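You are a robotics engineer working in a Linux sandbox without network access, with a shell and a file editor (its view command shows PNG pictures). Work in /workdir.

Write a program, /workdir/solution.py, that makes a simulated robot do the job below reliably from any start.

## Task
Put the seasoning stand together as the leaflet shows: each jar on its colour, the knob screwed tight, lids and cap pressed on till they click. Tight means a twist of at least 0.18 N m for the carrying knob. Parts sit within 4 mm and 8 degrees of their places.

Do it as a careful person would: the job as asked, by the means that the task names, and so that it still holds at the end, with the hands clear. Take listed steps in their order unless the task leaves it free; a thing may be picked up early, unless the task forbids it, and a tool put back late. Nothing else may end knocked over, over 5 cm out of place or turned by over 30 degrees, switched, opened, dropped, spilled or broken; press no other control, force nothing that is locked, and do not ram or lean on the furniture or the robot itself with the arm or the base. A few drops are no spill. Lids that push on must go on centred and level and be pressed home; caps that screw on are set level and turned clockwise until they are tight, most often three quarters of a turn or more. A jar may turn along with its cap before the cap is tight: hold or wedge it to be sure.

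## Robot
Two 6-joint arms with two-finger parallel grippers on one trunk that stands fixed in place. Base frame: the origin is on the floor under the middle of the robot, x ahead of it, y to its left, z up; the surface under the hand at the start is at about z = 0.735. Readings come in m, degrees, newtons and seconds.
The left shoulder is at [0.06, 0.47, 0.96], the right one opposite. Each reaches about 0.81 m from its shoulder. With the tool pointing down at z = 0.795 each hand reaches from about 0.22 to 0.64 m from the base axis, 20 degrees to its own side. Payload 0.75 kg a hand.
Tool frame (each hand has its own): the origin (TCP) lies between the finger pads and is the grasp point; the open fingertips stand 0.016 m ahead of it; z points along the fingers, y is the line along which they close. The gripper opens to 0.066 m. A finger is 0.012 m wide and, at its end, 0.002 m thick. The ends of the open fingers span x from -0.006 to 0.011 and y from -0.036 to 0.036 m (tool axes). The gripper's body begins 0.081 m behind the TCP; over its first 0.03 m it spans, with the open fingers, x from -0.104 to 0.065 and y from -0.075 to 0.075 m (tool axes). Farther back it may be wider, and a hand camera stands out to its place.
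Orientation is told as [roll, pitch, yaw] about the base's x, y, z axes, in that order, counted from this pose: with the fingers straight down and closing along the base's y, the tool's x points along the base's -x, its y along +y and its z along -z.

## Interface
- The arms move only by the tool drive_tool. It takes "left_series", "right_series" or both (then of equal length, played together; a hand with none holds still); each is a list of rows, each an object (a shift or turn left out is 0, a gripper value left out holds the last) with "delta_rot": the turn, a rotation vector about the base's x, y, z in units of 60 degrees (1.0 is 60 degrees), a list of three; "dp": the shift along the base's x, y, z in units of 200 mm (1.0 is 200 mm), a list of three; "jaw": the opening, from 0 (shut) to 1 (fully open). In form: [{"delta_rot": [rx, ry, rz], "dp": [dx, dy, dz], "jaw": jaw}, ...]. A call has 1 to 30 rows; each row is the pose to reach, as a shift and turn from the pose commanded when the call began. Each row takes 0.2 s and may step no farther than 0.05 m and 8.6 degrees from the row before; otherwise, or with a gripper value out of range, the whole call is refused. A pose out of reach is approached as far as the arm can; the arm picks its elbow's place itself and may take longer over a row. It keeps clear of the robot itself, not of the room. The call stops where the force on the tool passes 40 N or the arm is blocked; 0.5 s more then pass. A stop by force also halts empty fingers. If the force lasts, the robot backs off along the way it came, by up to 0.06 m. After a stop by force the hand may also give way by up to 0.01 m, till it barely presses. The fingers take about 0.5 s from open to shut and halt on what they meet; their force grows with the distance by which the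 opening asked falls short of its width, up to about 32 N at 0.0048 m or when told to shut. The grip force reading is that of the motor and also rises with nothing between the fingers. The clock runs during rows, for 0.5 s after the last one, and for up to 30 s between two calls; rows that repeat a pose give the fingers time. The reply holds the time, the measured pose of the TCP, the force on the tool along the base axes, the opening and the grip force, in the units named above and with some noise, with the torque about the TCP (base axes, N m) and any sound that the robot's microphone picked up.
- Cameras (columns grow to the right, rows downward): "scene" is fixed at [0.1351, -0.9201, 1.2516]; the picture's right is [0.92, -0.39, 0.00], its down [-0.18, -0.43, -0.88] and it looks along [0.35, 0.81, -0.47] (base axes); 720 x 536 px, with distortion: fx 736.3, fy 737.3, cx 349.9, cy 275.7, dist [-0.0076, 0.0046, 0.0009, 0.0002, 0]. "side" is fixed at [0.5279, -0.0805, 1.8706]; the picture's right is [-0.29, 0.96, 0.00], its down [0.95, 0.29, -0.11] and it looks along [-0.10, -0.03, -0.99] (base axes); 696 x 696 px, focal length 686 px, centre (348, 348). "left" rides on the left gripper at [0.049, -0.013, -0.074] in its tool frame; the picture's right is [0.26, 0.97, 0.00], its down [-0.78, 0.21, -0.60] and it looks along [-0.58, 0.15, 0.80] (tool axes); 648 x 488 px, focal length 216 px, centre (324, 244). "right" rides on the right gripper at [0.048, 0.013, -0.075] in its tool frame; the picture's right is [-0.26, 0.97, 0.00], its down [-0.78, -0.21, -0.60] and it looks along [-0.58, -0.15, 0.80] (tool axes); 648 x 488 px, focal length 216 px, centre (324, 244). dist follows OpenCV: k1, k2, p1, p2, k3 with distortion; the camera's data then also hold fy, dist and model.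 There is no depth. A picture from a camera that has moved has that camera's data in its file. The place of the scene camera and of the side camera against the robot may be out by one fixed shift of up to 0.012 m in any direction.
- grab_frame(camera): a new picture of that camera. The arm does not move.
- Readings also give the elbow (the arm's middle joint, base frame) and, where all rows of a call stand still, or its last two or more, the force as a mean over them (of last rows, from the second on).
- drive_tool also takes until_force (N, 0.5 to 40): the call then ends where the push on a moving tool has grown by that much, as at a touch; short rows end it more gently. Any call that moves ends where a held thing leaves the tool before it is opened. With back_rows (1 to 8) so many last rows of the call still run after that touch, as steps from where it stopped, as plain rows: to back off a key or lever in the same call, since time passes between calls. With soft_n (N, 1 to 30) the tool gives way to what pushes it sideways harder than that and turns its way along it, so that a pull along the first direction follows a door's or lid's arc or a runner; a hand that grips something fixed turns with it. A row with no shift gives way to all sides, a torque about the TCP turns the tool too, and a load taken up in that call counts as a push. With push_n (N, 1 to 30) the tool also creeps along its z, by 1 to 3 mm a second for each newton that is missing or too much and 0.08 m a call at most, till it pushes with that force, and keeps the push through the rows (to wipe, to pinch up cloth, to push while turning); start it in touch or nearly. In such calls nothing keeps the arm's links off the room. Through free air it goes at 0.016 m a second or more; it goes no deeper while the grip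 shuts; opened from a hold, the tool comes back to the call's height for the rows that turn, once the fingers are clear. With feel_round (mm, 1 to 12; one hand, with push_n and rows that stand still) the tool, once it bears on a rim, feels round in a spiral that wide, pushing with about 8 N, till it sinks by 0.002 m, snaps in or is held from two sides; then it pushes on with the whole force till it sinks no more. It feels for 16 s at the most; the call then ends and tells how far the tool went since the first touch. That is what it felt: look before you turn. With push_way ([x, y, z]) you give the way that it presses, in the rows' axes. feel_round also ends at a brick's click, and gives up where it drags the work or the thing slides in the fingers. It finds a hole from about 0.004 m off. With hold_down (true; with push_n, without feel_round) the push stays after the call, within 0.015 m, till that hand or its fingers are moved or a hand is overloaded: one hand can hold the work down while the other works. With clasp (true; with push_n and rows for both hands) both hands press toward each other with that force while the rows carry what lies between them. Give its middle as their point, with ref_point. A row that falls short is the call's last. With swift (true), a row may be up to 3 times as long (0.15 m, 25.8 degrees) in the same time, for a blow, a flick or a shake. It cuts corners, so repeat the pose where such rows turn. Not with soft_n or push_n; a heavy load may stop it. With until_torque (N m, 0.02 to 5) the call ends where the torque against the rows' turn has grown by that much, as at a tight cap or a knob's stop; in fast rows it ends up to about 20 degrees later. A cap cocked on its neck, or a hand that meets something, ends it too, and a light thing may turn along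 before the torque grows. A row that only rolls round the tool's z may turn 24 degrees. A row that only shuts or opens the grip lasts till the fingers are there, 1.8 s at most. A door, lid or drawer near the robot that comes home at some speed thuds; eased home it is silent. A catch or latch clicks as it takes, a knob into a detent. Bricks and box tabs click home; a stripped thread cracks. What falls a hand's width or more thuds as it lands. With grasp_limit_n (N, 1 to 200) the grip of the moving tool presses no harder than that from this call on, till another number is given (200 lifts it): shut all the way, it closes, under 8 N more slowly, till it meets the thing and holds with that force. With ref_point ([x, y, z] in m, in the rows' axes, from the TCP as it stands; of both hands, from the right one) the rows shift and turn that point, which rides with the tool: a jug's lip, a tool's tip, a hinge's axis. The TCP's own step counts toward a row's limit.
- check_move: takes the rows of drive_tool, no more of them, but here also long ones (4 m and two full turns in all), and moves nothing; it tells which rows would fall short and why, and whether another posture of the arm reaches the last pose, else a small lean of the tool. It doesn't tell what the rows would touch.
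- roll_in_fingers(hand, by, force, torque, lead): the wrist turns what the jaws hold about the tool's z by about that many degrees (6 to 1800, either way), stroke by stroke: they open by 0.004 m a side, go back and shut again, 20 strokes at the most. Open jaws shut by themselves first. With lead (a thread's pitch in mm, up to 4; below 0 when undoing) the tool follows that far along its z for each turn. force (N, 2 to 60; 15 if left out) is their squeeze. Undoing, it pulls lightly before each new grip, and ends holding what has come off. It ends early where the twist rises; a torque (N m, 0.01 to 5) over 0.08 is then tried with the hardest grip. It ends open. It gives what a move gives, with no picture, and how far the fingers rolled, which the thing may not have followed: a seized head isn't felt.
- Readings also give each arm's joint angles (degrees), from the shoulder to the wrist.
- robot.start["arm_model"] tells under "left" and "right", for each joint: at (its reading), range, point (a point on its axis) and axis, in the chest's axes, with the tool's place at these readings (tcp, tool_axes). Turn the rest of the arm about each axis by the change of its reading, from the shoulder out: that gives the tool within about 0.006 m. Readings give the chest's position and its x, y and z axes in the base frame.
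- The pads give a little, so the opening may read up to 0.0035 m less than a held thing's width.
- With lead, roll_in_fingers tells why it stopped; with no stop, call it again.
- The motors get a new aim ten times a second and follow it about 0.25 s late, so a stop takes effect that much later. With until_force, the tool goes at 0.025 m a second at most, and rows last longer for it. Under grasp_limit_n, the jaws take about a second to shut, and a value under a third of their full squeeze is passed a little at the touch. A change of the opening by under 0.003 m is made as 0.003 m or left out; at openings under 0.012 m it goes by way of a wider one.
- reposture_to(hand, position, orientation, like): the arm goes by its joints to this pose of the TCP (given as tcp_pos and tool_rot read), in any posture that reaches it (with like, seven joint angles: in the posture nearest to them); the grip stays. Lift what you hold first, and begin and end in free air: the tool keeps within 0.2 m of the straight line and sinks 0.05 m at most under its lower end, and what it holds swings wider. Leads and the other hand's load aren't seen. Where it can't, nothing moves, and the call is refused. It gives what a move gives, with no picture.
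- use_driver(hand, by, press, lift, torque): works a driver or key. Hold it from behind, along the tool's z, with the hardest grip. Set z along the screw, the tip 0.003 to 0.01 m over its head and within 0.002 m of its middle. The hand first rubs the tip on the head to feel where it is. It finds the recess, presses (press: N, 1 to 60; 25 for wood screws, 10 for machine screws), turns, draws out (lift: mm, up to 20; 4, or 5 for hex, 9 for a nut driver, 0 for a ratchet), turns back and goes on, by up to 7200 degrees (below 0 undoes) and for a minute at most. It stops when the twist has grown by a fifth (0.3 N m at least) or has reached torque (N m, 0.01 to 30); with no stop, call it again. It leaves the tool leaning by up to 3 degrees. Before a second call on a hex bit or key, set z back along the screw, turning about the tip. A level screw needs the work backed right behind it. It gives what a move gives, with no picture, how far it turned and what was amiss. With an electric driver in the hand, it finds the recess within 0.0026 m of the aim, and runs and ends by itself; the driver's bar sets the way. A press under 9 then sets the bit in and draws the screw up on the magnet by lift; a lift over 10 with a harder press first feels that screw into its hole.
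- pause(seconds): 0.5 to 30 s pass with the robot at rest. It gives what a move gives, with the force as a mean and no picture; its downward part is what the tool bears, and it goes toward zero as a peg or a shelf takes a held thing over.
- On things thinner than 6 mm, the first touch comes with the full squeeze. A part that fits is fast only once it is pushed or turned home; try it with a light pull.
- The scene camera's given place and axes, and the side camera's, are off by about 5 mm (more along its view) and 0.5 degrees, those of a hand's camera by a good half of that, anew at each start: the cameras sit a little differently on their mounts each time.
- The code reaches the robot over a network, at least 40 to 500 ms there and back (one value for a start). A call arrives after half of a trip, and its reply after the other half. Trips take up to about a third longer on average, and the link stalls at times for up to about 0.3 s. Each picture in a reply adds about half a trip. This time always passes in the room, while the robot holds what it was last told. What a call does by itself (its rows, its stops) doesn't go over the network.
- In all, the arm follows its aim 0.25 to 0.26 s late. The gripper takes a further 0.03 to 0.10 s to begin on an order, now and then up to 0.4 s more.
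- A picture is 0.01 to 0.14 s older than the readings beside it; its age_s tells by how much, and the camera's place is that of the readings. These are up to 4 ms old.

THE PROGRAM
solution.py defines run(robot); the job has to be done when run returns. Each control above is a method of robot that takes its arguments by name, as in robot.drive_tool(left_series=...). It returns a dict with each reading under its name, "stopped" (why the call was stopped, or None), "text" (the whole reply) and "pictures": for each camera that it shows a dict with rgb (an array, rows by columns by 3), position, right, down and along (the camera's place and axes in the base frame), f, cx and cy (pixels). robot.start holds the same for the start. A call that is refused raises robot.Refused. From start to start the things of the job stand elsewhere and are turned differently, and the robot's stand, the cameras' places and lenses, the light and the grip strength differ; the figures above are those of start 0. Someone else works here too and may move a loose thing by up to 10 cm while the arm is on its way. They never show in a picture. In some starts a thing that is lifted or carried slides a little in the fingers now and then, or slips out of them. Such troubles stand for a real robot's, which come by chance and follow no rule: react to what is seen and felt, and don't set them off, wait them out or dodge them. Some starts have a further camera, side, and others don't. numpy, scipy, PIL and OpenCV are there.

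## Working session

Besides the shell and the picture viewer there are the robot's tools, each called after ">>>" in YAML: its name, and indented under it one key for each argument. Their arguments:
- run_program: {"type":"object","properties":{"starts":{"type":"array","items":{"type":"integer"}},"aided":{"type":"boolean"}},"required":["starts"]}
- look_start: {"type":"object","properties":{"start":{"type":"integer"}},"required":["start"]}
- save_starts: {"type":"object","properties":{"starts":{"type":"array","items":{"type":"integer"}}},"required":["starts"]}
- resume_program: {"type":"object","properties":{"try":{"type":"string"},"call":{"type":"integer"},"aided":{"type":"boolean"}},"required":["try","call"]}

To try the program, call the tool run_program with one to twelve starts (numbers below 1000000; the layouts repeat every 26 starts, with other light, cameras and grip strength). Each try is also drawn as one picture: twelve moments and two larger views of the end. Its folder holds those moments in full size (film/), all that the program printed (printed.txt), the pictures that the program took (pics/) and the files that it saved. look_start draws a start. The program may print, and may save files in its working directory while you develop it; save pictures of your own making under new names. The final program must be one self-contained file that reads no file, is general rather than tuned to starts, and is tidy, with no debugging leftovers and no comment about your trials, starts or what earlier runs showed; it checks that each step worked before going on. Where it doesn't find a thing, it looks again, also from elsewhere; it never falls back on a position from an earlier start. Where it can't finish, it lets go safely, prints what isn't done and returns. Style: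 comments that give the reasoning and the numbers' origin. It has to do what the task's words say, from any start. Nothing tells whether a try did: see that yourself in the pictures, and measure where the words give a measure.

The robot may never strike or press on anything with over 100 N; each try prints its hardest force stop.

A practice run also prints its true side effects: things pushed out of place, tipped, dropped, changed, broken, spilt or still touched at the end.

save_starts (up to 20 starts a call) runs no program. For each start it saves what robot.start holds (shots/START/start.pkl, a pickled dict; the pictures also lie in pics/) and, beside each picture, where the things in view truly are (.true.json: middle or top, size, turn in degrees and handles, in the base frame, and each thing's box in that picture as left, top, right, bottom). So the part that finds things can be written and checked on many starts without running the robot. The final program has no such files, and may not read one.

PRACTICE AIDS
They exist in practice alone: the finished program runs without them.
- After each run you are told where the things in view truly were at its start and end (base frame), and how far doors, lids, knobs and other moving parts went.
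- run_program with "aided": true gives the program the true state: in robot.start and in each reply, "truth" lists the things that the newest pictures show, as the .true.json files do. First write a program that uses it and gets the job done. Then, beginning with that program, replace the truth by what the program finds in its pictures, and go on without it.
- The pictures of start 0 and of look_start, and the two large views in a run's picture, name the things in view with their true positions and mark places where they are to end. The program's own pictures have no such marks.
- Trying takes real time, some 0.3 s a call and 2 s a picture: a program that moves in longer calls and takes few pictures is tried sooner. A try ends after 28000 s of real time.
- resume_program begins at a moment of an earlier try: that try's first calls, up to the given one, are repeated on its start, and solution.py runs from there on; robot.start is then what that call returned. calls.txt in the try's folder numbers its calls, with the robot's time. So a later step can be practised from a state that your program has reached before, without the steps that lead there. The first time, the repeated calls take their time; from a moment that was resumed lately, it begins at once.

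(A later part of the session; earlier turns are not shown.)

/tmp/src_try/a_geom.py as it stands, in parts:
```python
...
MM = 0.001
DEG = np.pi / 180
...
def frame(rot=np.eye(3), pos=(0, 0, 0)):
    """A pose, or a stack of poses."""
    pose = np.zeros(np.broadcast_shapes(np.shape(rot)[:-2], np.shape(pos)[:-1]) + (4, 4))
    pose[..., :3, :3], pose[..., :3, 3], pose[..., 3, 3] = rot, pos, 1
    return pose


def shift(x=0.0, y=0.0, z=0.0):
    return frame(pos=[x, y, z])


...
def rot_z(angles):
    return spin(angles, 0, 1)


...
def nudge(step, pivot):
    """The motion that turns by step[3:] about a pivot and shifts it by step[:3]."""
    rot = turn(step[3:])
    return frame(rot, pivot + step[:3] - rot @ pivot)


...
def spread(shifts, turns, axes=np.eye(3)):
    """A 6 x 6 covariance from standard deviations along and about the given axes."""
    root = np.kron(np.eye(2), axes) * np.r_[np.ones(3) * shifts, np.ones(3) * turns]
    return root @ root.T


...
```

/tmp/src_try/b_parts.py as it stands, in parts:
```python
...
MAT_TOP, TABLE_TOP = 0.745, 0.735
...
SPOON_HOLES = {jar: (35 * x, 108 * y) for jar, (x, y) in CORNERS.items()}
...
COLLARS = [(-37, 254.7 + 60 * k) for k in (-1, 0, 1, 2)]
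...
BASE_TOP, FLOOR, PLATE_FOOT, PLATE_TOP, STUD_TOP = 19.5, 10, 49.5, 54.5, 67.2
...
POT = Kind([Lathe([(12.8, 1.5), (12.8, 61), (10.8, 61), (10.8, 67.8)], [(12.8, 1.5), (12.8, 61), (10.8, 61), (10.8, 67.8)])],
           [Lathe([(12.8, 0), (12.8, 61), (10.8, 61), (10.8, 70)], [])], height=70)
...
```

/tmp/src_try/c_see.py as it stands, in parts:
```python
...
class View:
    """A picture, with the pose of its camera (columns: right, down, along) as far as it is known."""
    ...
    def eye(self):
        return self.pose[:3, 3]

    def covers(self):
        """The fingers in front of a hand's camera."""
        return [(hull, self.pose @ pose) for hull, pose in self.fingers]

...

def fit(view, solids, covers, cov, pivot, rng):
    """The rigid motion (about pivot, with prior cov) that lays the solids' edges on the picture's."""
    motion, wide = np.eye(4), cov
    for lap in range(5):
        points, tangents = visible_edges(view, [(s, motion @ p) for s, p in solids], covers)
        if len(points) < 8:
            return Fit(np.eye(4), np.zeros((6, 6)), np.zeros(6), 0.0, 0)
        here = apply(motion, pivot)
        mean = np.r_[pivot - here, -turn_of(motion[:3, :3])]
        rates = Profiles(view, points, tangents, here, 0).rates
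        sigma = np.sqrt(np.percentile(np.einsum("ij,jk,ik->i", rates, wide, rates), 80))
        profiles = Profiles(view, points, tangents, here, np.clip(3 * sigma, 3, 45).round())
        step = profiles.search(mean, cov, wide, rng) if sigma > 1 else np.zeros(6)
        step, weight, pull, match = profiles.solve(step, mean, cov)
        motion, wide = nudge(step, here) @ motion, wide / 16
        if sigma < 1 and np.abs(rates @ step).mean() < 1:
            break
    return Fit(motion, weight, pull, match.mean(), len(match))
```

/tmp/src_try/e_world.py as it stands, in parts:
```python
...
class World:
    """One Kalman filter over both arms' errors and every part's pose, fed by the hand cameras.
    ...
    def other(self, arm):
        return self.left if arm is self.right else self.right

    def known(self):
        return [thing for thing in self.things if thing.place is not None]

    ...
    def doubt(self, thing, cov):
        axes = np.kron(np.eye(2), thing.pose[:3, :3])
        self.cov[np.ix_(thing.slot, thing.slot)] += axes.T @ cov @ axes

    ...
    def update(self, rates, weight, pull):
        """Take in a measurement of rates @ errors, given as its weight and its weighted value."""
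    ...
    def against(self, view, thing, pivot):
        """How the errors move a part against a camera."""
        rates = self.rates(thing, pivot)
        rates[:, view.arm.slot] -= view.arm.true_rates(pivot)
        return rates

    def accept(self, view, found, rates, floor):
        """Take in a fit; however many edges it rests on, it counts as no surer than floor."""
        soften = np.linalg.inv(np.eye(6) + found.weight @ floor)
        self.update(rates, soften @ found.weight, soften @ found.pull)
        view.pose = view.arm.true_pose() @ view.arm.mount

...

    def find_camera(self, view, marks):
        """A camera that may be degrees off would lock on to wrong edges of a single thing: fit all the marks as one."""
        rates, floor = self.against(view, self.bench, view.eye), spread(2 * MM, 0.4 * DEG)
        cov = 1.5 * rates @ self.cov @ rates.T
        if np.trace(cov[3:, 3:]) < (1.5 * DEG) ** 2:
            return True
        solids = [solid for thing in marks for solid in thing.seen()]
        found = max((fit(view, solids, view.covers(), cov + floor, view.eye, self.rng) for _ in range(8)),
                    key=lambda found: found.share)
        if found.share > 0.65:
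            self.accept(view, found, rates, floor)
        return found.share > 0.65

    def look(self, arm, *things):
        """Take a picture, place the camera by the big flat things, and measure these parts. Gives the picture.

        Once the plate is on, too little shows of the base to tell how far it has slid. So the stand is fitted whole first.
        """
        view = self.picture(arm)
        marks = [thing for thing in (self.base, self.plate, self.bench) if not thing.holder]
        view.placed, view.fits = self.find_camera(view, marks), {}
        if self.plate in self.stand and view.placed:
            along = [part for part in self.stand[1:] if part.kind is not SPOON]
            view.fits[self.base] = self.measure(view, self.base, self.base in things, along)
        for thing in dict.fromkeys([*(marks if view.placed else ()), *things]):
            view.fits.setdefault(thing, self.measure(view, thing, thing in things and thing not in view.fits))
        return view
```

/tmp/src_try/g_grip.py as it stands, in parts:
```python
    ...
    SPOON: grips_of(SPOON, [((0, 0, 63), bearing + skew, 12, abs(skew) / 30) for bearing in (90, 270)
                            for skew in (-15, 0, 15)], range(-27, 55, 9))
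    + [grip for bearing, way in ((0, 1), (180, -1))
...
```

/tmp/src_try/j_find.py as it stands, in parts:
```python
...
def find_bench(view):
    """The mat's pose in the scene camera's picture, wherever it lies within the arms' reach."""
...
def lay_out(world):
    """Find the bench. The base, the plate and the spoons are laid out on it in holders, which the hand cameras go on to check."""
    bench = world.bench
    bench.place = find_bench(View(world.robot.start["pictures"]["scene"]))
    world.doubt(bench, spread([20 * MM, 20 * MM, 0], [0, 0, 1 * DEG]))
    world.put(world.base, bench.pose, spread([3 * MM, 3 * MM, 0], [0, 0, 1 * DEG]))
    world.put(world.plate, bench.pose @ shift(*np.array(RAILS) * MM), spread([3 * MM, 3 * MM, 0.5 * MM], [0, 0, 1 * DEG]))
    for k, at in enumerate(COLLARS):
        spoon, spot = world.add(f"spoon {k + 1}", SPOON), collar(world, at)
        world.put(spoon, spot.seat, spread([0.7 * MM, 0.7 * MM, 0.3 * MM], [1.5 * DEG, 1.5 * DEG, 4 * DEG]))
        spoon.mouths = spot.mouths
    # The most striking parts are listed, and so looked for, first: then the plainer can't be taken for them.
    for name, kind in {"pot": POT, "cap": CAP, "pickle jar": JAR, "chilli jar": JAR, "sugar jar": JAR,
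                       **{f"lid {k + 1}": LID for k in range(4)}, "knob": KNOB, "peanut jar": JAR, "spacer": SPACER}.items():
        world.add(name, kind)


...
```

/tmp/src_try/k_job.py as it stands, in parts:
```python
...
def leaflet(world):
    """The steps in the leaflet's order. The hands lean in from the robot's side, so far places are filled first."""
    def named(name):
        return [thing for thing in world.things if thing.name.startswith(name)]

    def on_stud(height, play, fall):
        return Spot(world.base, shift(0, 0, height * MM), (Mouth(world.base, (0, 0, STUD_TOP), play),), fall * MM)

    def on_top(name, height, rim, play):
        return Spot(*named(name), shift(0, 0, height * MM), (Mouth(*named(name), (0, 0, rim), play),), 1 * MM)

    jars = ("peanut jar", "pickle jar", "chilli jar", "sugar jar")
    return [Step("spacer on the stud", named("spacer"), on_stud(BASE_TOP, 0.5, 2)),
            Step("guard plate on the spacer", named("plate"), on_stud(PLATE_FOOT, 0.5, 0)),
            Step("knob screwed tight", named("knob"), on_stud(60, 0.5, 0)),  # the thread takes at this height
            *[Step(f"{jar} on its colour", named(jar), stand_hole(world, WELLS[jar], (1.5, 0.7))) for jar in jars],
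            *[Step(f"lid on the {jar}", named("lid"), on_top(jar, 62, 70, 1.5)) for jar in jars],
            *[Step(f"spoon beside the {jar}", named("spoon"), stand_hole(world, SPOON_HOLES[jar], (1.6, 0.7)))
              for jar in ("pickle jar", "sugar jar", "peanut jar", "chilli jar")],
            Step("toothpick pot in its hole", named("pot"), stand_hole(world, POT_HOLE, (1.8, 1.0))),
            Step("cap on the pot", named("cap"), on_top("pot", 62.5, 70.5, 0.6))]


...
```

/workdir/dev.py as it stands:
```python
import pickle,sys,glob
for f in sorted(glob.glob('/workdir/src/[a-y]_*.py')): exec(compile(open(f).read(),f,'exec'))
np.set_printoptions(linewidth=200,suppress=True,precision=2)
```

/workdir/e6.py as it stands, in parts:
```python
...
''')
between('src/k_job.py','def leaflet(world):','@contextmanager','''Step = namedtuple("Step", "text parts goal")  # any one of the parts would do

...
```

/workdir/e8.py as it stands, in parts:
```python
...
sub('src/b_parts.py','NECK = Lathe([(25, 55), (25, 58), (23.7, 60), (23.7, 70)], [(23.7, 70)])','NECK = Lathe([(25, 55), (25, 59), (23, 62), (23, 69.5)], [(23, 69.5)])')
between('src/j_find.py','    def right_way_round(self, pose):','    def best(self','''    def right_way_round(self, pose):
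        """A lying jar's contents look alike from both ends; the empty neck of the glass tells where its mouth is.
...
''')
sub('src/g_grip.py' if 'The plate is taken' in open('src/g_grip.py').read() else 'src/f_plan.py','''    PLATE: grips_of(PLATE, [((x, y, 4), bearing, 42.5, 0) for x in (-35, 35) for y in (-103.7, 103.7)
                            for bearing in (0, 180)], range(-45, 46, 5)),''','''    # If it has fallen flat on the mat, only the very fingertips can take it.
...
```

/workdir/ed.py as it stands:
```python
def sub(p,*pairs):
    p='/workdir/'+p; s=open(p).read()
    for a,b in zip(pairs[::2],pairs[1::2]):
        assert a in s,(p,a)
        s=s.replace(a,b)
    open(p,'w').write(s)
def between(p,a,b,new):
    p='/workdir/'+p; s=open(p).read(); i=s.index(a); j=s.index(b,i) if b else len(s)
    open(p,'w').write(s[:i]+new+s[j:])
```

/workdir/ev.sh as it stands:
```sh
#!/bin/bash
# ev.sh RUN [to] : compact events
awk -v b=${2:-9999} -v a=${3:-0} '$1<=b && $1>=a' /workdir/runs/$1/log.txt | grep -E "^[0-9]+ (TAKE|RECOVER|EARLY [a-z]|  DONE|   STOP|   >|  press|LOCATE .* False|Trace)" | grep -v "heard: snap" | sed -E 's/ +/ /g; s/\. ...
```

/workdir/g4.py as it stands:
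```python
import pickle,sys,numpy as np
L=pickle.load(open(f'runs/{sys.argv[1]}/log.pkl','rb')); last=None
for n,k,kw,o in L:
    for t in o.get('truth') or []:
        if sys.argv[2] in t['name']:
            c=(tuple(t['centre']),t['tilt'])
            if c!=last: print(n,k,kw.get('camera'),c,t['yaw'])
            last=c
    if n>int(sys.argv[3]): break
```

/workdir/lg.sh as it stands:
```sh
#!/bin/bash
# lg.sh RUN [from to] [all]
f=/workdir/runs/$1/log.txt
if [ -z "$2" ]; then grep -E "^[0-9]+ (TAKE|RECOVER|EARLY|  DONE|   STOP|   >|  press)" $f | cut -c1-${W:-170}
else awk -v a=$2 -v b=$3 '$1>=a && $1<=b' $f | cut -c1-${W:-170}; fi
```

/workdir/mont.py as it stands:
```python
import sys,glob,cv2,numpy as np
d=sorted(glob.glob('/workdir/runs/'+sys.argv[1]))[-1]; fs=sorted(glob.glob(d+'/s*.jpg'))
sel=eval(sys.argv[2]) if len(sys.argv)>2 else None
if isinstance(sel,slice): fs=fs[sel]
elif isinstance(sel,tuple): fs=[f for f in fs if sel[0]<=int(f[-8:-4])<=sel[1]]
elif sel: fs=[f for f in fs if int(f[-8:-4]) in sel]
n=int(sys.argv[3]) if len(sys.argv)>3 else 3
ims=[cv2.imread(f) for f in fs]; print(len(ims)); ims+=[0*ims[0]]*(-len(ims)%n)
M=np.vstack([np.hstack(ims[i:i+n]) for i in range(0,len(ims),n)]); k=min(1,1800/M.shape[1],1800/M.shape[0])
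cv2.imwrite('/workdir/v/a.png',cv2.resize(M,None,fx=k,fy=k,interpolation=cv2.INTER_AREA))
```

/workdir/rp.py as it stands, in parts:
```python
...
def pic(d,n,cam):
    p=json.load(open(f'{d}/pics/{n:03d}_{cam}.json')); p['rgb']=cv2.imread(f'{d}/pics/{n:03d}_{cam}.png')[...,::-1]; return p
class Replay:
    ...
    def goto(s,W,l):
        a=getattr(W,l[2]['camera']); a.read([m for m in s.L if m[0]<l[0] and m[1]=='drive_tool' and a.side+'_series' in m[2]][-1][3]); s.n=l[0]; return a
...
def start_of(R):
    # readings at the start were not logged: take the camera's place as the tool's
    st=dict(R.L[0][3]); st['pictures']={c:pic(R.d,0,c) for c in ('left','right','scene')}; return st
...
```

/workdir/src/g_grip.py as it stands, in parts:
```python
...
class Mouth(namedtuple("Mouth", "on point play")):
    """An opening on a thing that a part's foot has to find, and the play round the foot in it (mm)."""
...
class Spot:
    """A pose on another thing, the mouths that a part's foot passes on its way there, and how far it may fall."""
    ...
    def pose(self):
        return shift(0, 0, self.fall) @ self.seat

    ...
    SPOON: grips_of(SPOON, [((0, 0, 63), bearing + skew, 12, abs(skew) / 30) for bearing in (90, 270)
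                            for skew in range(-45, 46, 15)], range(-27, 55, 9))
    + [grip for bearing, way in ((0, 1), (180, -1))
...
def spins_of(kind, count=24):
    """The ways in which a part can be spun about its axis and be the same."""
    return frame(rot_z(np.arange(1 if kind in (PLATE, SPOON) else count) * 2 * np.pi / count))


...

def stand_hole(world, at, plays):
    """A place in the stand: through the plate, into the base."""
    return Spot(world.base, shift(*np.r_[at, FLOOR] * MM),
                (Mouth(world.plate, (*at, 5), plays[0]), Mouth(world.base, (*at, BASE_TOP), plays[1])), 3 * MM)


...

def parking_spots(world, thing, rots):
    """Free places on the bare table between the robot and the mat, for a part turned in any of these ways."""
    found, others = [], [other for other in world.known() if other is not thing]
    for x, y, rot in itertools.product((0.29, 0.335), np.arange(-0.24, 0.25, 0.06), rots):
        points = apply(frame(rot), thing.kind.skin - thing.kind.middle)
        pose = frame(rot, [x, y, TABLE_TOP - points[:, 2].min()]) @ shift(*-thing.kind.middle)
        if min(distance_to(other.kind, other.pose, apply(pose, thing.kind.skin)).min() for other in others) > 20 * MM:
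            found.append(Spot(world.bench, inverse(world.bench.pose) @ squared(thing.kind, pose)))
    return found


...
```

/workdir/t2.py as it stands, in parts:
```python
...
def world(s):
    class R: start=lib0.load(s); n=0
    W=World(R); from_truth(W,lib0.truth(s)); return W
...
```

```bash
cd /workdir && python - <<'E'
from ed import *
sub('src/g_grip.py','for skew in range(-45, 46, 15)], range(-27, 55, 9))','for skew in (-15, 0, 15)], range(-27, 55, 9))')
between('src/g_grip.py','def stand_hole(','def parking_spots(','''def stand_hole(world, at, plays, spin=np.eye(4)):
    """A place in the stand: through the plate, into the base."""
    return Spot(world.base, shift(*np.r_[at, FLOOR] * MM) @ spin,
                (Mouth(world.plate, (*at, 5), plays[0]), Mouth(world.base, (*at, BASE_TOP), plays[1])), 3 * MM)


def spoon_hole(world, jar, spin=np.eye(4)):
    return stand_hole(world, SPOON_HOLES[jar], (1.6, 0.7), spin)


def collar(world, at, spin=np.eye(4)):
    return Spot(world.bench, shift(*np.r_[at, 0] * MM) @ spin, (Mouth(world.bench, (*at, 15.5), 1.0),), 3 * MM)


def spoon_rests(world, thing):
    """A spoon can't stand by itself. On its way it stays in an empty collar, or in a near hole of the stand."""
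    spots = [collar(world, at, spin) for at in COLLARS for spin in spins_of(POT)]
    if world.plate in world.stand:
        spots += [spoon_hole(world, jar, frame(rot_z(angle * DEG))) for jar in ("sugar jar", "chilli jar") for angle in (-20, 0, 20)]
    taken = np.array([other.pose[:2, 3] for other in world.known() if other is not thing])
    return [spot for spot in spots if np.linalg.norm(taken - spot.pose[:2, 3], axis=1).min() > 20 * MM]


''')
sub('src/k_job.py','stand_hole(world, SPOON_HOLES[jar], (1.6, 0.7)))','spoon_hole(world, jar))')
E
grep -n "def parking_spots" src/g_grip.py; W=150 ./ev.sh 025_start205; python g4.py 025_start205 pot 400 | head -20
```

```text
215:def parking_spots(world, thing, rots):
75 EARLY pot cap
75 TAKE pot(z1.0): left @61] pitch 54 q[-37 67 40 -19 20 25] cost 7.6 to [335 -180 735] z1.0
93 DONE pot foot [-137.8 -150.6 -8.9] tilt [-0.5 1.6] |B [0.5 -0.1 0 ] yaw 0.1 T[6 -23 -1] tilt 0
93 TAKE cap(z1.0): left @13] pitch 35 q[-47 69 38 29 45 -46] cost 8.6 to [290 -120 735] z1.0
110 DONE cap foot [-184 -87.2 -9.4] tilt [0.2 -0.4] |B [0.5 -0 0 ] yaw 0.1 
110 TAKE spacer(z1.0): right @19] pitch 14 q[41 26 121 -29 23 65] cost 3.3 to [476 -34 766] z1.0
113 RECOVER the pot has been moved ['pot', 'peanut jar']
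121 LOCATE pot False
166 LOCATE pot False
181 TAKE spacer(z1.0): right @19] pitch -14 q[34 37 98 4 57 30] cost 3.5 to [475 -34 766] z1.0
196 RECOVER the base isn't seen where it was ['base']
208 DONE spacer foot [-140.2 -205.2 -9.4] tilt [0 -0] |B [0.6 -0.2 0 ] yaw 0.1 T[5 26 -1] tilt 0
226 TAKE spacer(z1.0): right @19] pitch 7 q[44 26 118 -2 29 -1] cost 2.5 to [479 -83 766] z1.0
228 RECOVER the cap has been moved ['cap']
242 TAKE spacer(z1.0): right @19] pitch -7 q[45 32 107 -4 47 1] cost 3.1 to [481 -83 766] z1.0
268 DONE spacer foot [-0.7 -0.2 19.6] tilt [-0.1 -0.3] |B [3.8 -48.4 0 ] yaw 0.6 T[2 24 0] tilt 0
268 TAKE plate(z1.0): left at[-35 104 4] pitch 15 q[-18 39 90 10 36 -24] cost 2.8 to [481 -78 794] z1.0
280 RECOVER the base isn't seen where it was ['base']
288 DONE plate foot [114.2 331 15.8] tilt [-0.1 -0.3] yaw -1.0 |B [3.8 -48.4 0 ] yaw 0.6 T[5 -24 -0] tilt 0
299 TAKE plate(z1.0): left at[-35 104 4] pitch 20 q[-18 37 94 15 29 -29] cost 2.8 to [481 -78 794] z1.0
311 RECOVER the base isn't seen where it was ['base']
319 DONE plate foot [111.2 332.4 14.8] tilt [0.3 -0.3] yaw -0.4 |B [2.9 -48.3 0 ] yaw 0.2 T[6 -25 1] tilt 0
330 TAKE plate(z1.0): left at[-35 104 4] pitch 10 q[-17 41 84 7 44 -20] cost 3.3 to [481 -79 794] z1.0
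350 RECOVER the base isn't seen where it was ['base']
359 DONE plate foot [113.1 334.1 15.4] tilt [0.1 -0 ] yaw -0.2 |B [1.8 -49.3 0 ] yaw 0.2 T[4 -24 0] tilt 0
370 TAKE plate(z1.0): left at[35 104 4] pitch 30 q[-17 44 84 23 24 -34] cost 4.4 to [481 -79 794] z1.0
383 RECOVER the base isn't seen where it was ['base']
391 DONE plate foot [111.9 334.1 15.1] tilt [-0.1 0 ] yaw 0.0 |B [2.8 -48.8 0 ] yaw 0.2 T[2 -26 0] tilt 0
402 TAKE plate(z1.0): left at[35 104 4] pitch 35 q[-18 43 89 38 17 -50] cost 4.5 to [481 -79 794] z1.0
417 RECOVER the base isn't seen where it was ['base']
417 Traceback (most recent call last):
1 drive_tool None ((0.655, 0.006, 0.78), 0) 36.0
84 drive_tool None ((0.654, 0.006, 0.804), 0) 36.0
85 grab_frame left ((0.655, 0.006, 0.804), 0) 36.0
86 drive_tool None ((0.339, -0.201, 0.794), 1) 2.0
88 drive_tool None ((0.342, -0.207, 0.782), 3) 2.0
89 drive_tool None ((0.343, -0.205, 0.772), 2) 2.0
91 drive_tool None ((0.343, -0.206, 0.77), 0) 2.0
198 drive_tool None ((0.366, -0.19, 0.77), 0) -4.0
204 drive_tool None ((0.365, -0.19, 0.77), 0) -4.0
```

```bash
cd /workdir && W=150 ./ev.sh 025_start207 130; W=150 ./ev.sh 025_start207 2000 690; python g4.py 025_start207 cap 900 | head
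```

```text
30 EARLY pot cap
30 TAKE pot(z1.0): left @55] pitch 42 q[-36 65 39 5 33 -9] cost 4.7 to [290 -180 735] z1.0
53 DONE pot foot [-188.1 -126.7 -8.4] tilt [0.3 -0.4] |B [0.8 1.1 0 ] yaw 0.0 T[3 -1 -2] tilt 0
53 TAKE cap(z1.0): right @13] pitch 35 q[37 65 44 -7 35 11] cost 6.7 to [335 -120 735] z1.0
58 RECOVER the cap isn't seen where it was ['cap']
66 RECOVER no cap is known within reach ['cap']
75 TAKE spacer(z1.0): right @19] pitch 7 q[35 28 110 -1 34 -9] cost 2.5 to [481 -57 766] z1.0
108 DONE spacer foot [-0.7 0.3 19.2] tilt [-0.5 -0.2] |B [-0.4 0.1 0 ] yaw -0.0 T[1 0 1] tilt 0
108 TAKE plate(z1.0): left at[-35 104 4] pitch 5 q[-15 44 79 0 52 -15] cost 2.2 to [480 -56 794] z1.0
690 DONE spoon 2 foot [-44.1 0.1 11.4] tilt [-12.3 -0.2] yaw 0.2 |B [-1.6 1.6 0 ] yaw -1.3 T[0 -2 -1] tilt 13
690 TAKE spoon 2(z1.0): right @63] pitch 0 q[53 43 69 -12 60 -30] cost 2.4 to [442 -160 758] z1.0
718 DONE spoon 2 foot [-34.3 -108 10.1] tilt [0.3 0.4] yaw 0.1 |B [-1.2 1.4 0 ] yaw -1.8 T[1 -0 -1] tilt 0
718 TAKE spoon 4(z1.0): left @63] pitch 18 q[-13 21 113 -28 39 82] cost 3.4 to [519 53 758] z1.0
755 DONE spoon 4 foot [35.6 107.9 10.1] tilt [0.1 0.2] yaw -1.8 |B [-0.9 1.1 0 ] yaw -1.7 T[0 -1 -1] tilt 0
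755 TAKE spoon 3(z1.0): left @63] pitch 9 q[-24 27 102 -13 48 74] cost 2.4 to [449 55 758] z1.0
787 DONE spoon 3 foot [-33.1 108.1 10 ] tilt [-1 -0.1] yaw 2.1 |B [-1.6 1 0 ] yaw -1.8 T[0 0 -1] tilt 0
787 TAKE pot(z1.0): right @61] pitch 14 q[52 15 126 -6 25 12] cost 4.2 to [434 -53 758] z1.0
827 DONE pot foot [-46.3 0.3 10.9] tilt [-0.2 -0.5] |B [-1.2 1.2 0 ] yaw -1.8 T[-0 -1 -1] tilt 0
827 RECOVER no cap is known within reach ['cap']
```

```bash
cd /workdir && awk '$1<=75' runs/025_start205/log.txt | cut -c1-110 | grep -v best | head -70; cat > s2.py <<'E'
from rp import *
for r in sys.argv[1:]:
    v=View(pic('/workdir/runs/'+r,0,'scene')); p=find_bench(v); print(r,p[:3,3]/MM,np.arctan2(p[1,0],p[0,0])/DEG)
E
python s2.py 025_start205 025_start207 025_start209; python mont.py 025_start205 "(0,20)" 3
```

```text
3         look 
5         look 
7         look 
9         look base 0/0 plate 0/0 bench 84/281
11         look 
13         look 
15         look base 99/14 plate 0/0 bench 79/247
17         look base 42/141 plate 67/9 bench 71/260
19         look base 38/472 plate 44/283 bench 86/363
22         look base 93/191 plate 77/519 bench 92/448
24         look base 95/103 plate 77/449 bench 87/395
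26         look base 94/370 plate 81/803 bench 97/67
28         look base 93/665 plate 86/630 bench 91/170
30         look base 88/526 plate 84/449 bench 91/417
33         look base 25/631 plate 51/65 bench 89/273
36         look base 92/645 plate 90/454 bench 91/200
38         look base 92/653 plate 93/524 bench 92/182
38 LOCATE pot True [647.  27. 780.] axis [-0.0, -0.0, 1.0]  TRUE d[  8. -21.  -0.] tilt 0 yaw 36.0
38 LOCATE cap True [578.  37. 755.] axis [-0.02, -0.02, 1.0] 
38 LOCATE pickle jar True [ 512. -430.  781.] axis [-0.03, -0.04, 1.0]  TRUE d[16. 29. -1.] tilt 0 yaw -90.0
41         look base 0/0 plate 0/0 bench 74/163
43         look base 0/0 plate 0/0 bench 85/204
45         look base 36/97 plate 0/0 bench 76/247
45 LOCATE chilli jar True [ 359. -376.  775.] axis [0.03, 0.0, 1.0]  TRUE d[ 9. 26. -5.] tilt 0 yaw -129.0
47         look base 0/0 plate 0/0 bench 61/141
49         look base 0/0 plate 0/0 bench 64/146
51         look base 0/0 plate 0/0 bench 63/149
51 LOCATE sugar jar True [ 423. -567.  761.] axis [0.06, -1.0, 0.04]  TRUE d[ 8. 25. -1.] tilt 90 yaw 3.0
51 LOCATE lid 1 True [ 557. -358.  758.] axis [-0.01, 0.0, 1.0]  TRUE d[17. 30. -1.] tilt 0 yaw 174.0
53         look base 0/0 plate 0/0 bench 71/184
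55         look base 0/0 plate 0/0 bench 72/182
57         look base 0/0 plate 0/0 bench 76/187
57 LOCATE lid 2 True [ 627. -474.  758.] axis [0.0, 0.0, 1.0]  TRUE d[ 9. 33. -1.] tilt 0 yaw -135.0
59         look base 31/254 plate 0/0 bench 77/191
61         look base 26/369 plate 0/0 bench 79/237
63         look base 25/495 plate 0/0 bench 95/252
63 LOCATE lid 3 True [ 618. -250.  758.] axis [-0.0, 0.0, 1.0]  TRUE d[ 7. 29. -1.] tilt 0 yaw -90.0
65         look base 26/550 plate 0/0 bench 93/232
67         look base 19/675 plate 0/0 bench 97/270
69         look base 22/724 plate 0/0 bench 95/264
69 LOCATE lid 4 True [ 602. -148.  758.] axis [-0.0, 0.0, 1.0]  TRUE d[ 5. 26. -1.] tilt 0 yaw 160.0
71         look base 20/638 plate 0/0 bench 86/208
73         look base 16/441 plate 0/0 bench 75/171
75         look base 20/281 plate 0/0 bench 74/156
75 LOCATE knob True [ 554. -258.  760.] axis [0.36, -0.93, 0.07]  TRUE d[ 5. 26.  0.] tilt 85 yaw 110.0
75 LOCATE peanut jar True [ 448. -284.  780.] axis [0.0, 0.01, 1.0]  TRUE d[ 6. 34. -0.] tilt 0 yaw 174.0
75 LOCATE spacer True [ 374. -272.  750.] axis [-0.01, -0.01, 1.0]  TRUE d[ 7. 32. -0.] tilt 0 yaw -145.0
75 EARLY pot cap
75 BRING pot
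75 TAKE pot(z1.0): left at[ 0.  0. 61.] pitch 54 q[-37.  67.  40. -19.  20.  25.] op 41 cost 7.6 to [ 335. -18



025_start205 [480.  -5. 745.] 2.0
025_start207 [480. -65. 745.] 0.0
025_start209 [500. -35. 745.] 0.0
9
```

View /workdir/v/a.png

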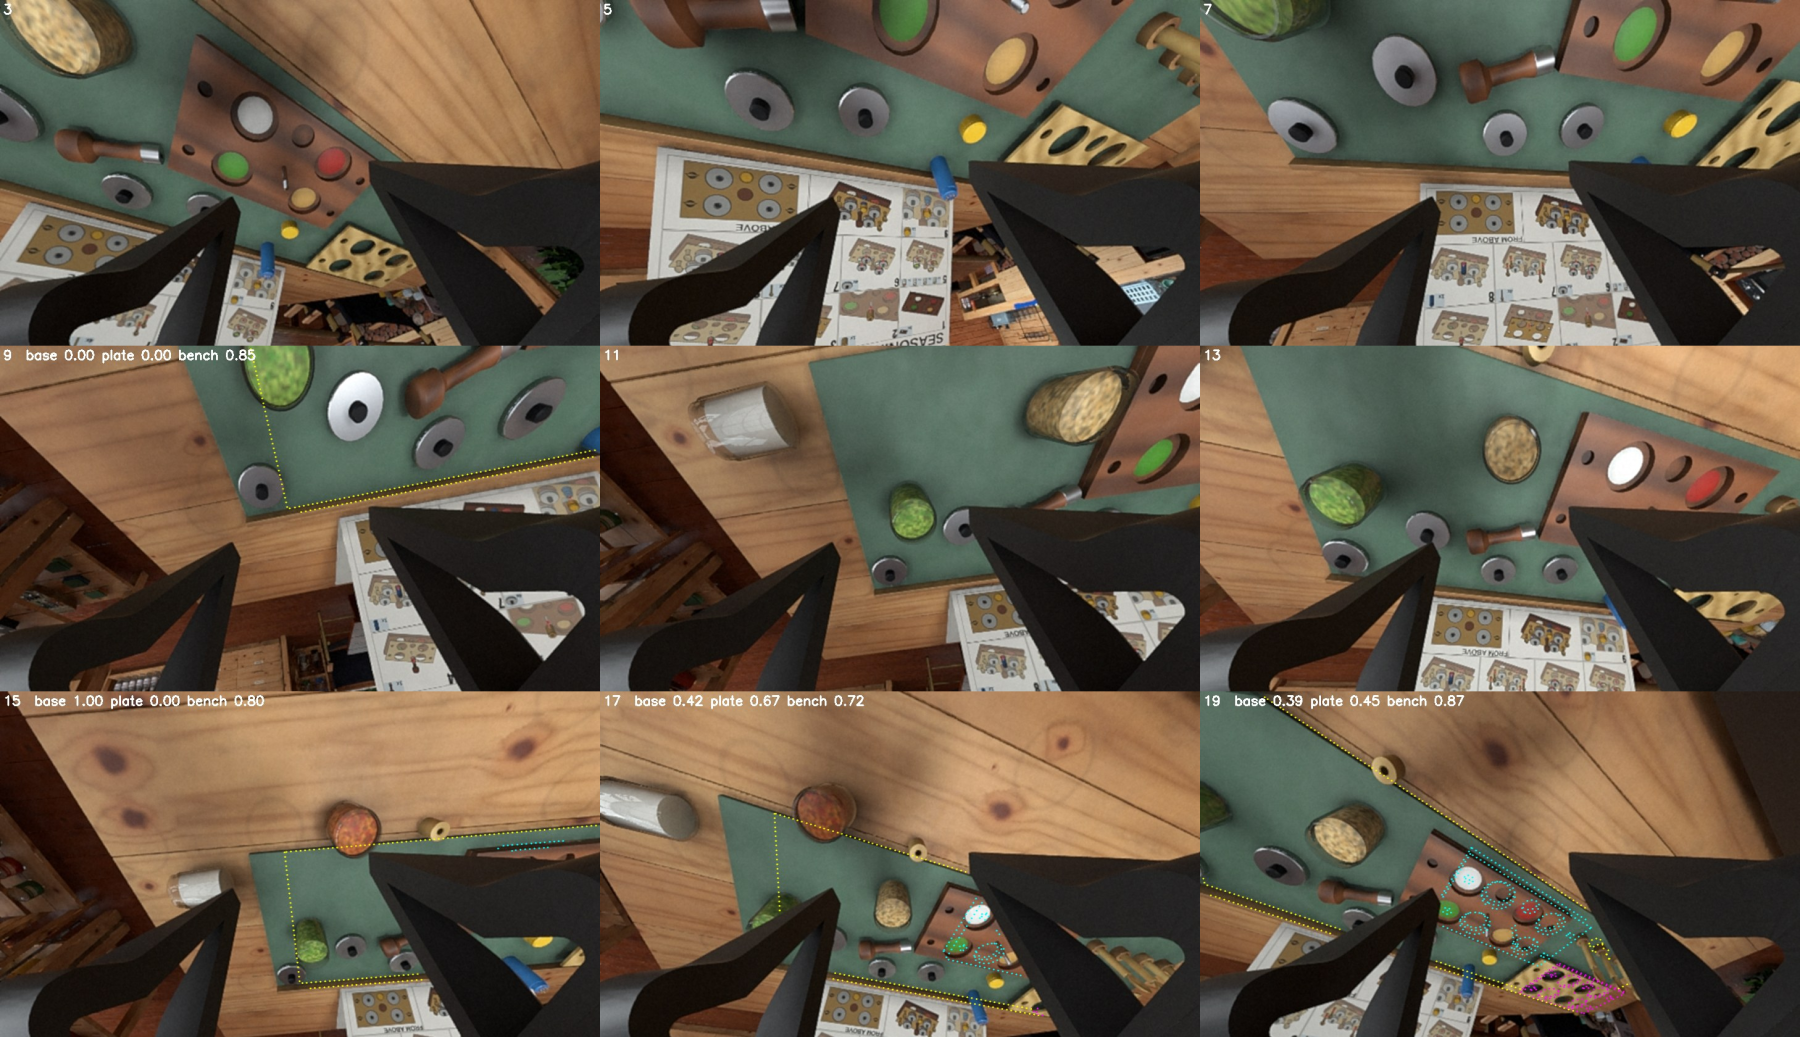

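```bash
cd /workdir && export OMP_NUM_THREADS=1 OPENBLAS_NUM_THREADS=1; cat > s2.py <<'E'
from rp import *
OFF={2:(0,.1),7:(0,.2),10:(0,.05),14:(0,.05),15:(0,.05),9:(0,-.05),18:(0,-.05),19:(0,-.05),13:(.05,-.05)}
def true_bench(n): return np.array([0.482,-0.056])+OFF.get(n%26,(0,0))
if __name__=='__main__':
    seen={}
    for d in sorted(glob.glob('runs/*_start*')+glob.glob('shots/*')):
        n=int(d.split('start')[-1].split('/')[-1])
        if os.path.exists(d+'/pics/000_scene.json'): seen[n]=d
    out=[]
    for n,d in sorted(seen.items())[int(sys.argv[1])::2]:
        v=View(pic(d,0,'scene')); p=find_bench(v); e=(p[:2,3]-true_bench(n))/MM
        print(n,e.round(),round(np.arctan2(p[1,0],p[0,0])/DEG),flush=True)
E
(python s2.py 0 > o1.txt 2>&1 & python s2.py 1 > o2.txt 2>&1; wait); cat o1.txt o2.txt | tr -d '[]' | python -c "
import sys,numpy as np
A=np.array([[float(x) for x in l.split()] for l in sys.stdin]); print(len(A),A[:,1:].mean(0),A[:,1:].std(0)); print(A[np.argsort(-np.hypot(A[:,1],A[:,2]))[:12]])"
```

```text
118 [4.48305085 1.72033898 0.03389831] [ 9.83571239 19.03693359  0.36666623]
[[ 38.  43. -74.   0.]
 [205.  -2.  51.   2.]
 [183.  13.  46.   2.]
 [114.   8.  46.   0.]
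 [ 10.  13.  41.   0.]
 [106.  18.  36.   0.]
 [ 25.  13.  36.   0.]
 [ 62.   8.  36.   0.]
 [121.  18.  31.   0.]
 [119.  28.  21.   0.]
 [ 39.   8. -34.   0.]
 [203.  23.  26.   0.]]
```

```bash
cd /workdir && export OMP_NUM_THREADS=1 OPENBLAS_NUM_THREADS=1; python - <<'E'
from ed import *
sub('src/c_see.py','''def fit(view, solids, covers, cov, pivot, rng):
    """The rigid motion (about pivot, with prior cov) that lays the solids' edges on the picture's."""
    motion, wide = np.eye(4), cov
''','''def fit(view, solids, covers, cov, pivot, rng, start=np.zeros(6)):
    """The rigid motion (about pivot, with prior cov) that lays the solids' edges on the picture's."""
    motion, wide = nudge(start, pivot), cov
''')
between('src/e_world.py','    def find_camera(','    def look(','''    def find_camera(self, view, marks):
        """A camera that may be far off would lock on to wrong edges of a single thing: fit all the marks as one.

        One fit reaches 45 pixels, some 50 mm. So it is begun from many guesses, till one is clearly right.
        """
        rates, floor = self.against(view, self.bench, view.eye), spread(2 * MM, 0.4 * DEG)
        cov = 1.5 * rates @ self.cov @ rates.T
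        if np.trace(cov[3:, 3:]) < (1.5 * DEG) ** 2 and np.trace(cov[:3, :3]) < (10 * MM) ** 2:
            return True
        solids, fits = [solid for thing in marks for solid in thing.seen()], []
        for start in self.rng.multivariate_normal(np.zeros(6), cov, 40, method="eigh"):
            fits.append(fit(view, solids, view.covers(), cov + floor, view.eye, self.rng, start * (len(fits) > 1)))
            found = max(fits, key=lambda found: found.share * min(found.count, 200))
            if len(fits) >= 8 and found.share > 0.8:
                break
        if found.share > 0.65:
            self.accept(view, found, rates, floor)
        return found.share > 0.65

''')
sub('src/j_find.py','world.doubt(bench, spread([20 * MM, 20 * MM, 0], [0, 0, 1 * DEG]))','world.doubt(bench, spread([15 * MM, 30 * MM, 0], [0, 0, 1 * DEG]))  # that camera looks along y, at a low angle')
E
cat > s3.py <<'E'
from rp import *
from s2 import true_bench
def start_world(run):
    R=Replay(run); R.start=start_of(R)
    for side in ('left','right'):
        l=next(l for l in R.shots if l[2]['camera']==side); R.start['pictures'][side]=pic(R.d,R.num[l[0]],side)
        R.start.update({k:v for k,v in [m for m in R.L if m[0]<l[0] and m[1]=='drive_tool' and side+'_series' in m[2]][-1][3].items() if k.startswith(side)})
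    return R
if __name__=='__main__':
  runs=[d[5:] for d in sorted(glob.glob('runs/02[1235]_start*'))][::-1][int(sys.argv[1])::2]
  rng=np.random.default_rng(int(sys.argv[1]))
  for run in runs:
    R=start_world(run); tb=true_bench(int(run.split('start')[1]))
    off=np.array([rng.uniform(-30,45),rng.choice([-1,1])*rng.uniform(45,80)])
    dev.find_bench=lambda v: frame(rot_z(rng.normal()*DEG),[*(tb+off*MM),MAT_TOP])
    W=World(R); lay_out(W); t0=time.time(); txt=[]
    for l in R.shots[:14]:
        v=W.look(R.goto(W,l)); txt.append(v.arm.side[0]+('%d'%(min(f.share for f in v.fits.values() if f.count>100 or f is v.fits[W.bench])*100) if v.placed else '--'))
    print(run,off.round(),((W.bench.pose[:2,3]-tb)/MM).round(),' '.join(txt),'%.0fs'%(time.time()-t0),flush=True)
E
(timeout 550 python s3.py 0 > o1.txt 2>&1 & timeout 550 python s3.py 1 > o2.txt 2>&1; wait); cat o1.txt o2.txt
```

```text
025_start209 [18. 46.] [-3. -0.] r72 r89 r91 r95 r79 r88 r93 r87 r74 l82 l78 l85 l90 l90 12s
025_start206 [ 31. -77.] [-2. -7.] r73 r93 r89 r92 r81 r88 r87 r88 r74 l79 l77 l82 l88 l84 6s
025_start202 [25. 78.] [2. 0.] r70 r73 r91 r96 r81 r83 r95 r86 r71 l75 l78 l82 l86 l82 14s
023_start198 [-30.  75.] [-6. -0.] r72 r90 r82 r93 r87 r93 r90 r88 r73 r73 l76 l77 l81 l87 5s
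023_start193 [25. 75.] [-2.  2.] r96 r94 r82 r92 r81 r85 r95 r97 r75 r77 l83 l77 l82 l88 4s
023_start189 [ -8. -60.] [-1. -5.] l94 l81 l77 l87 l89 l94 l92 l83 r87 r98 r94 r90 r97 r77 5s
023_start186 [-21. -68.] [ -5. -11.] r73 r86 r91 r99 r75 r93 r91 r93 r74 l80 l79 l85 l90 l87 5s
023_start180 [-1. 80.] [-4. -6.] r74 r92 r88 r92 r56 r88 r85 r90 r76 r77 l88 l77 l82 l90 5s
023_start176 [21. 69.] [2. 1.] r72 r88 r92 r98 r87 r86 r96 r90 r74 l75 l76 l80 l84 l80 12s
022_start173 [-20.  70.] [-1.  4.] r76 r94 r82 r90 r85 r94 r94 r97 r76 r78 l88 l78 l82 l93 5s
022_start169 [ -7. -76.] [  3. -12.] r92 r82 r89 r93 r92 r78 r87 r85 r93 r86 r75 l79 l74 l75 6s
022_start163 [ -3. -65.] [-1. -4.] l93 l77 l78 l84 l86 l91 l92 l77 r91 r97 r93 r88 r95 r76 7s
022_start159 [15. 59.] [-4. -2.] r91 r81 r92 r93 r79 r87 r89 r90 r72 r75 l79 l78 l85 l89 5s
022_start156 [-13. -67.] [ 2. -3.] r76 r94 r84 r92 r70 r89 r87 r89 r76 r79 l85 l78 l82 l93 5s
022_start153 [ 32. -53.] [-2. -3.] r74 r91 r95 r97 r96 r95 r91 r92 r75 r76 l75 l76 l81 l87 12s
021_start150 [-26.  57.] [-0.  4.] r73 r92 r85 r98 r68 r86 r96 r91 r73 r75 l75 l77 l81 l89 12s
021_start146 [ 4. 53.] [-4. -2.] r74 r95 r88 r94 r85 r93 r94 r96 r75 r76 l80 l78 l83 l92 5s
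021_start142 [ 0. 52.] [-3.  6.] r95 r93 r93 r99 r96 r89 r98 r94 r74 r77 l79 l77 l81 l90 5s
021_start140 [14. 69.] [-2. -3.] r75 r92 r84 r95 r92 r93 r94 r93 r75 l79 l78 l82 l90 l85 5s
021_start136 [ 41. -58.] [-3. -8.] r76 r94 r84 r89 r70 r88 r86 r89 r75 r76 l82 l77 l84 l89 5s
021_start133 [17. 60.] [-2. -3.] r90 r92 r93 r95 r83 r91 r89 r90 r74 r75 l89 l78 l80 l91 5s
025_start207 [ 8. 50.] [-1. -1.] r75 r93 r90 r97 r63 r89 r85 r87 r77 r77 l79 l76 l81 l89 5s
025_start205 [-7. 60.] [-2.  1.] r76 r87 r94 r98 r95 r94 r93 r90 r75 l77 l77 l81 l86 l84 11s
025_start200 [ 1. 46.] [ 5. -9.] r79 r95 r89 r89 r79 r87 r87 r88 r77 r78 l84 l77 l78 l89 12s
023_start195 [10. 57.] [ 3. -5.] r75 r88 r92 r93 r93 r78 r89 r87 r92 r75 r77 l86 l76 l78 6s
023_start191 [ -7. -50.] [-1. -2.] r72 r77 r83 r88 r95 r55 r94 r92 r95 r71 r74 l83 l77 l79 10s
023_start188 [-15. -54.] [-5. -3.] r75 r87 r82 r88 r70 r89 r86 r89 r74 r76 l82 l77 l84 l89 5s
023_start183 [ -9. -79.] [-4. -7.] r75 r95 r91 r93 r78 r89 r94 r88 r76 l76 l78 l83 l87 l84 12s
023_start178 [ 24. -64.] [ 3. -7.] r75 r93 r86 r94 r82 r89 r94 r90 r76 r76 l83 l76 l79 l89 6s
023_start175 [-18. -63.] [-2.  0.] r76 r86 r95 r93 r94 r81 r92 r87 r90 r76 r78 l89 l77 l80 6s
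022_start170 [17. 72.] [-3. -0.] r74 r90 r95 r85 r86 r93 r90 r77 r76 l81 l77 l83 l94 l91 5s
022_start164 [ 39. -64.] [-8. -1.] r74 r93 r90 r95 r81 r90 r97 r89 r76 l81 l78 l83 l90 l89 5s
022_start161 [-25. -67.] [  3. -14.] r76 r94 r89 r95 r84 r90 r94 r87 r77 l79 l77 l82 l86 l81 5s
022_start158 [14. 74.] [-3. -3.] r75 r93 r79 r93 r84 r93 r93 r90 r76 l78 l77 l81 l90 l84 5s
022_start155 [  8. -71.] [-1. -4.] r73 r88 r88 r96 r68 r85 r88 r86 r74 r75 l74 l77 l82 l88 5s
022_start152 [ 31. -73.] [ 4. -9.] r71 r77 r81 r95 r83 r93 r91 r88 r72 l78 l77 l83 l90 l85 5s
021_start149 [30. 52.] [1. 1.] r91 r72 r79 r94 r95 r84 r93 r83 r94 r70 r75 l82 l74 l79 11s
021_start144 [34. 76.] [-2. -3.] r69 r74 r91 r93 r76 r93 r89 r86 r71 l78 l76 l83 l91 l86 8s
021_start141 [-9. 45.] [-5.  4.] r74 r91 r79 r89 r85 r85 r94 r91 r75 r76 l74 l76 l80 l86 12s
021_start138 [ 24. -55.] [-9. -1.] r95 r94 r87 r97 r56 r88 r98 r93 r77 r77 l85 l78 l85 l93 5s
021_start135 [18. 73.] [  4. -11.] r76 r95 r89 r96 r77 r83 r93 r89 r76 r76 l82 l77 l81 l88 5s
021_start131 [-19. -76.] [-4. -5.] r73 r84 r92 r95 r75 r88 r92 r87 r74 r76 l80 l76 l83 l89 5s
```

```bash
cd /workdir && ./lg.sh 025_start207 28 76 | cut -c1-150; ./lg.sh 025_start207 827 850 | cut -c1-150; python mont.py 025_start207 "(53,66)" 3
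```

```text
28         look base 94/504 plate 81/886 bench 98/79
30         look base 92/650 plate 92/446 bench 88/213
30   best pot 0.45
30 LOCATE pot True [655.  51. 780.] axis [0.0, 0.02, 1.0]  TRUE d[ 2.  1. -0.] tilt 0 yaw -47.0
30   best cap 0.58
30 LOCATE cap True [629. -69. 754.] axis [0.0, 0.0, 1.0] 
30   best pickle jar 0.45
30 LOCATE pickle jar True [ 508. -444.  780.] axis [-0.0, -0.0, 1.0]  TRUE d[ 3. -1. -0.] tilt 0 yaw 94.0
30   best chilli jar 0.41
30 LOCATE chilli jar True [ 356. -295.  770.] axis [0.01, 0.01, 1.0]  TRUE d[ 4. -1. -0.] tilt 0 yaw -151.0
30   best sugar jar 0.57
30 LOCATE sugar jar True [ 435. -461.  780.] axis [-0.0, 0.0, 1.0]  TRUE d[ 2. -2. -0.] tilt 0 yaw -3.0
30   best lid 1 0.61
30 LOCATE lid 1 True [ 628. -211.  758.] axis [0.01, -0.01, 1.0]  TRUE d[ 3.  0. -1.] tilt 0 yaw -121.0
30   best lid 2 0.60
30 LOCATE lid 2 True [ 622. -311.  758.] axis [-0.01, -0.01, 1.0]  TRUE d[ 3. -0. -1.] tilt 0 yaw -90.0
30   best lid 3 0.57
30 LOCATE lid 3 True [ 599. -417.  758.] axis [0.0, -0.0, 1.0]  TRUE d[ 3. -1. -1.] tilt 0 yaw -106.0
30   best lid 4 0.56
30 LOCATE lid 4 True [ 623. -132.  758.] axis [0.01, 0.0, 1.0]  TRUE d[ 2.  1. -1.] tilt 0 yaw -90.0
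30   best knob 0.46
30 LOCATE knob True [ 508. -231.  790.] axis [0.02, 0.0, 1.0]  TRUE d[ 2. -0. -0.] tilt 0 yaw -90.0
30   best peanut jar 0.51
30 LOCATE peanut jar True [ 526. -310.  780.] axis [-0.01, -0.01, 1.0]  TRUE d[ 2. -1. -0.] tilt 0 yaw -90.0
30   best spacer 0.51
30 LOCATE spacer True [ 398. -230.  760.] axis [-0.01, 0.03, 1.0]  TRUE d[ 2.  0. -0.] tilt 0 yaw 133.0
30 EARLY pot cap
30 BRING pot
30 TAKE pot(z1.0): left at[ 0.  0. 55.] pitch 42 q[-36.  65.  39.   5.  33.  -9.] op 41 cost 4.7 to [ 290. -180.  735.] z1.0
32         look base 0/0 plate 89/197 bench 97/325 pot 81/180
34         look base 0/0 plate 84/266 bench 97/313 pot 80/176
36         look base 0/0 plate 80/200 bench 93/294 pot 82/206
45         look base 0/0 plate 90/109 bench 96/330 pot 84/183
45   held foot [37.4 -0.4 49.9] axis [-41.1   0.3 -48.9] 0.0244
45   carry cost 1.0 q [-68.  56.  59. -13.  24.  18.] op 41
47         look base 95/241 plate 0/0 bench 97/156 pot 77/180
53         look base 96/329 plate 0/0 bench 95/184 pot 92/177
53   DONE pot foot [-188.1 -126.7   -8.4] tilt [ 0.3 -0.4] | base foot [0.8 1.1 0. ] tilt [0. 0.] yaw 0.0  TRUE d[ 3. -1. -2.] tilt 0 yaw -93.0
53 BRING cap
53 TAKE cap(z1.0): right at[ 0.  0. 13.] pitch 35 q[37. 65. 44. -7. 35. 11.] op 46 cost 6.7 to [ 335. -120.  735.] z1.0
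56         look base 99/27 plate 99/202 bench 98/280 cap 88/101
58         look base 98/64 plate 0/0 bench 94/205 cap 28/118
58 RECOVER the cap isn't seen where it was ['cap']
60         look base 95/842 plate 86/43 bench 97/396
62         look base 94/699 plate 93/251 bench 99/285
64         look base 94/388 plate 90/328 bench 96/395
66         look base 94/674 plate 78/168 bench 96/434
66   best cap 0.57
66 LOCATE cap True [638. -16. 755.] axis [0.0, -0.01, 1.0] 
66 RECOVER no cap is known within reach ['cap']
68         look base 95/768 plate 85/74 bench 96/421
70         look base 95/543 plate 93/294 bench 98/371
73         look base 92/655 plate 87/524 bench 99/181
75         look base 92/791 plate 83/686 bench 99/227
75   best cap 0.62
75 LOCATE cap True [637. -15. 755.] axis [-0.0, 0.0, 1.0] 
75 BRING spacer
75 TAKE spacer(z1.0): right at[ 0.  0. 19.] pitch 7 q[ 35.  28. 110.  -1.  34.  -9.] op 38 cost 2.5 to [481. -57. 766.] z1.0
827         look base 83/426 plate 94/482 bench 96/320 pot 83/103
827   DONE pot foot [-46.3   0.3  10.9] tilt [-0.2 -0.5] | base foot [-1.2  1.2  0. ] tilt [0. 0.] yaw -1.8  TRUE d[-0. -1. -1.] tilt 0 yaw -135.0
827 BRING cap
827 RECOVER no cap is known within reach ['cap']
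829         look base 75/361 plate 92/255 bench 94/482
831         look base 67/380 plate 98/141 bench 96/369
834         look base 68/421 plate 83/253 bench 99/270
836         look base 69/393 plate 80/308 bench 99/302
836   best cap 0.59
836 LOCATE cap True [639. -13. 755.] axis [-0.0, -0.01, 1.0] 
7
```

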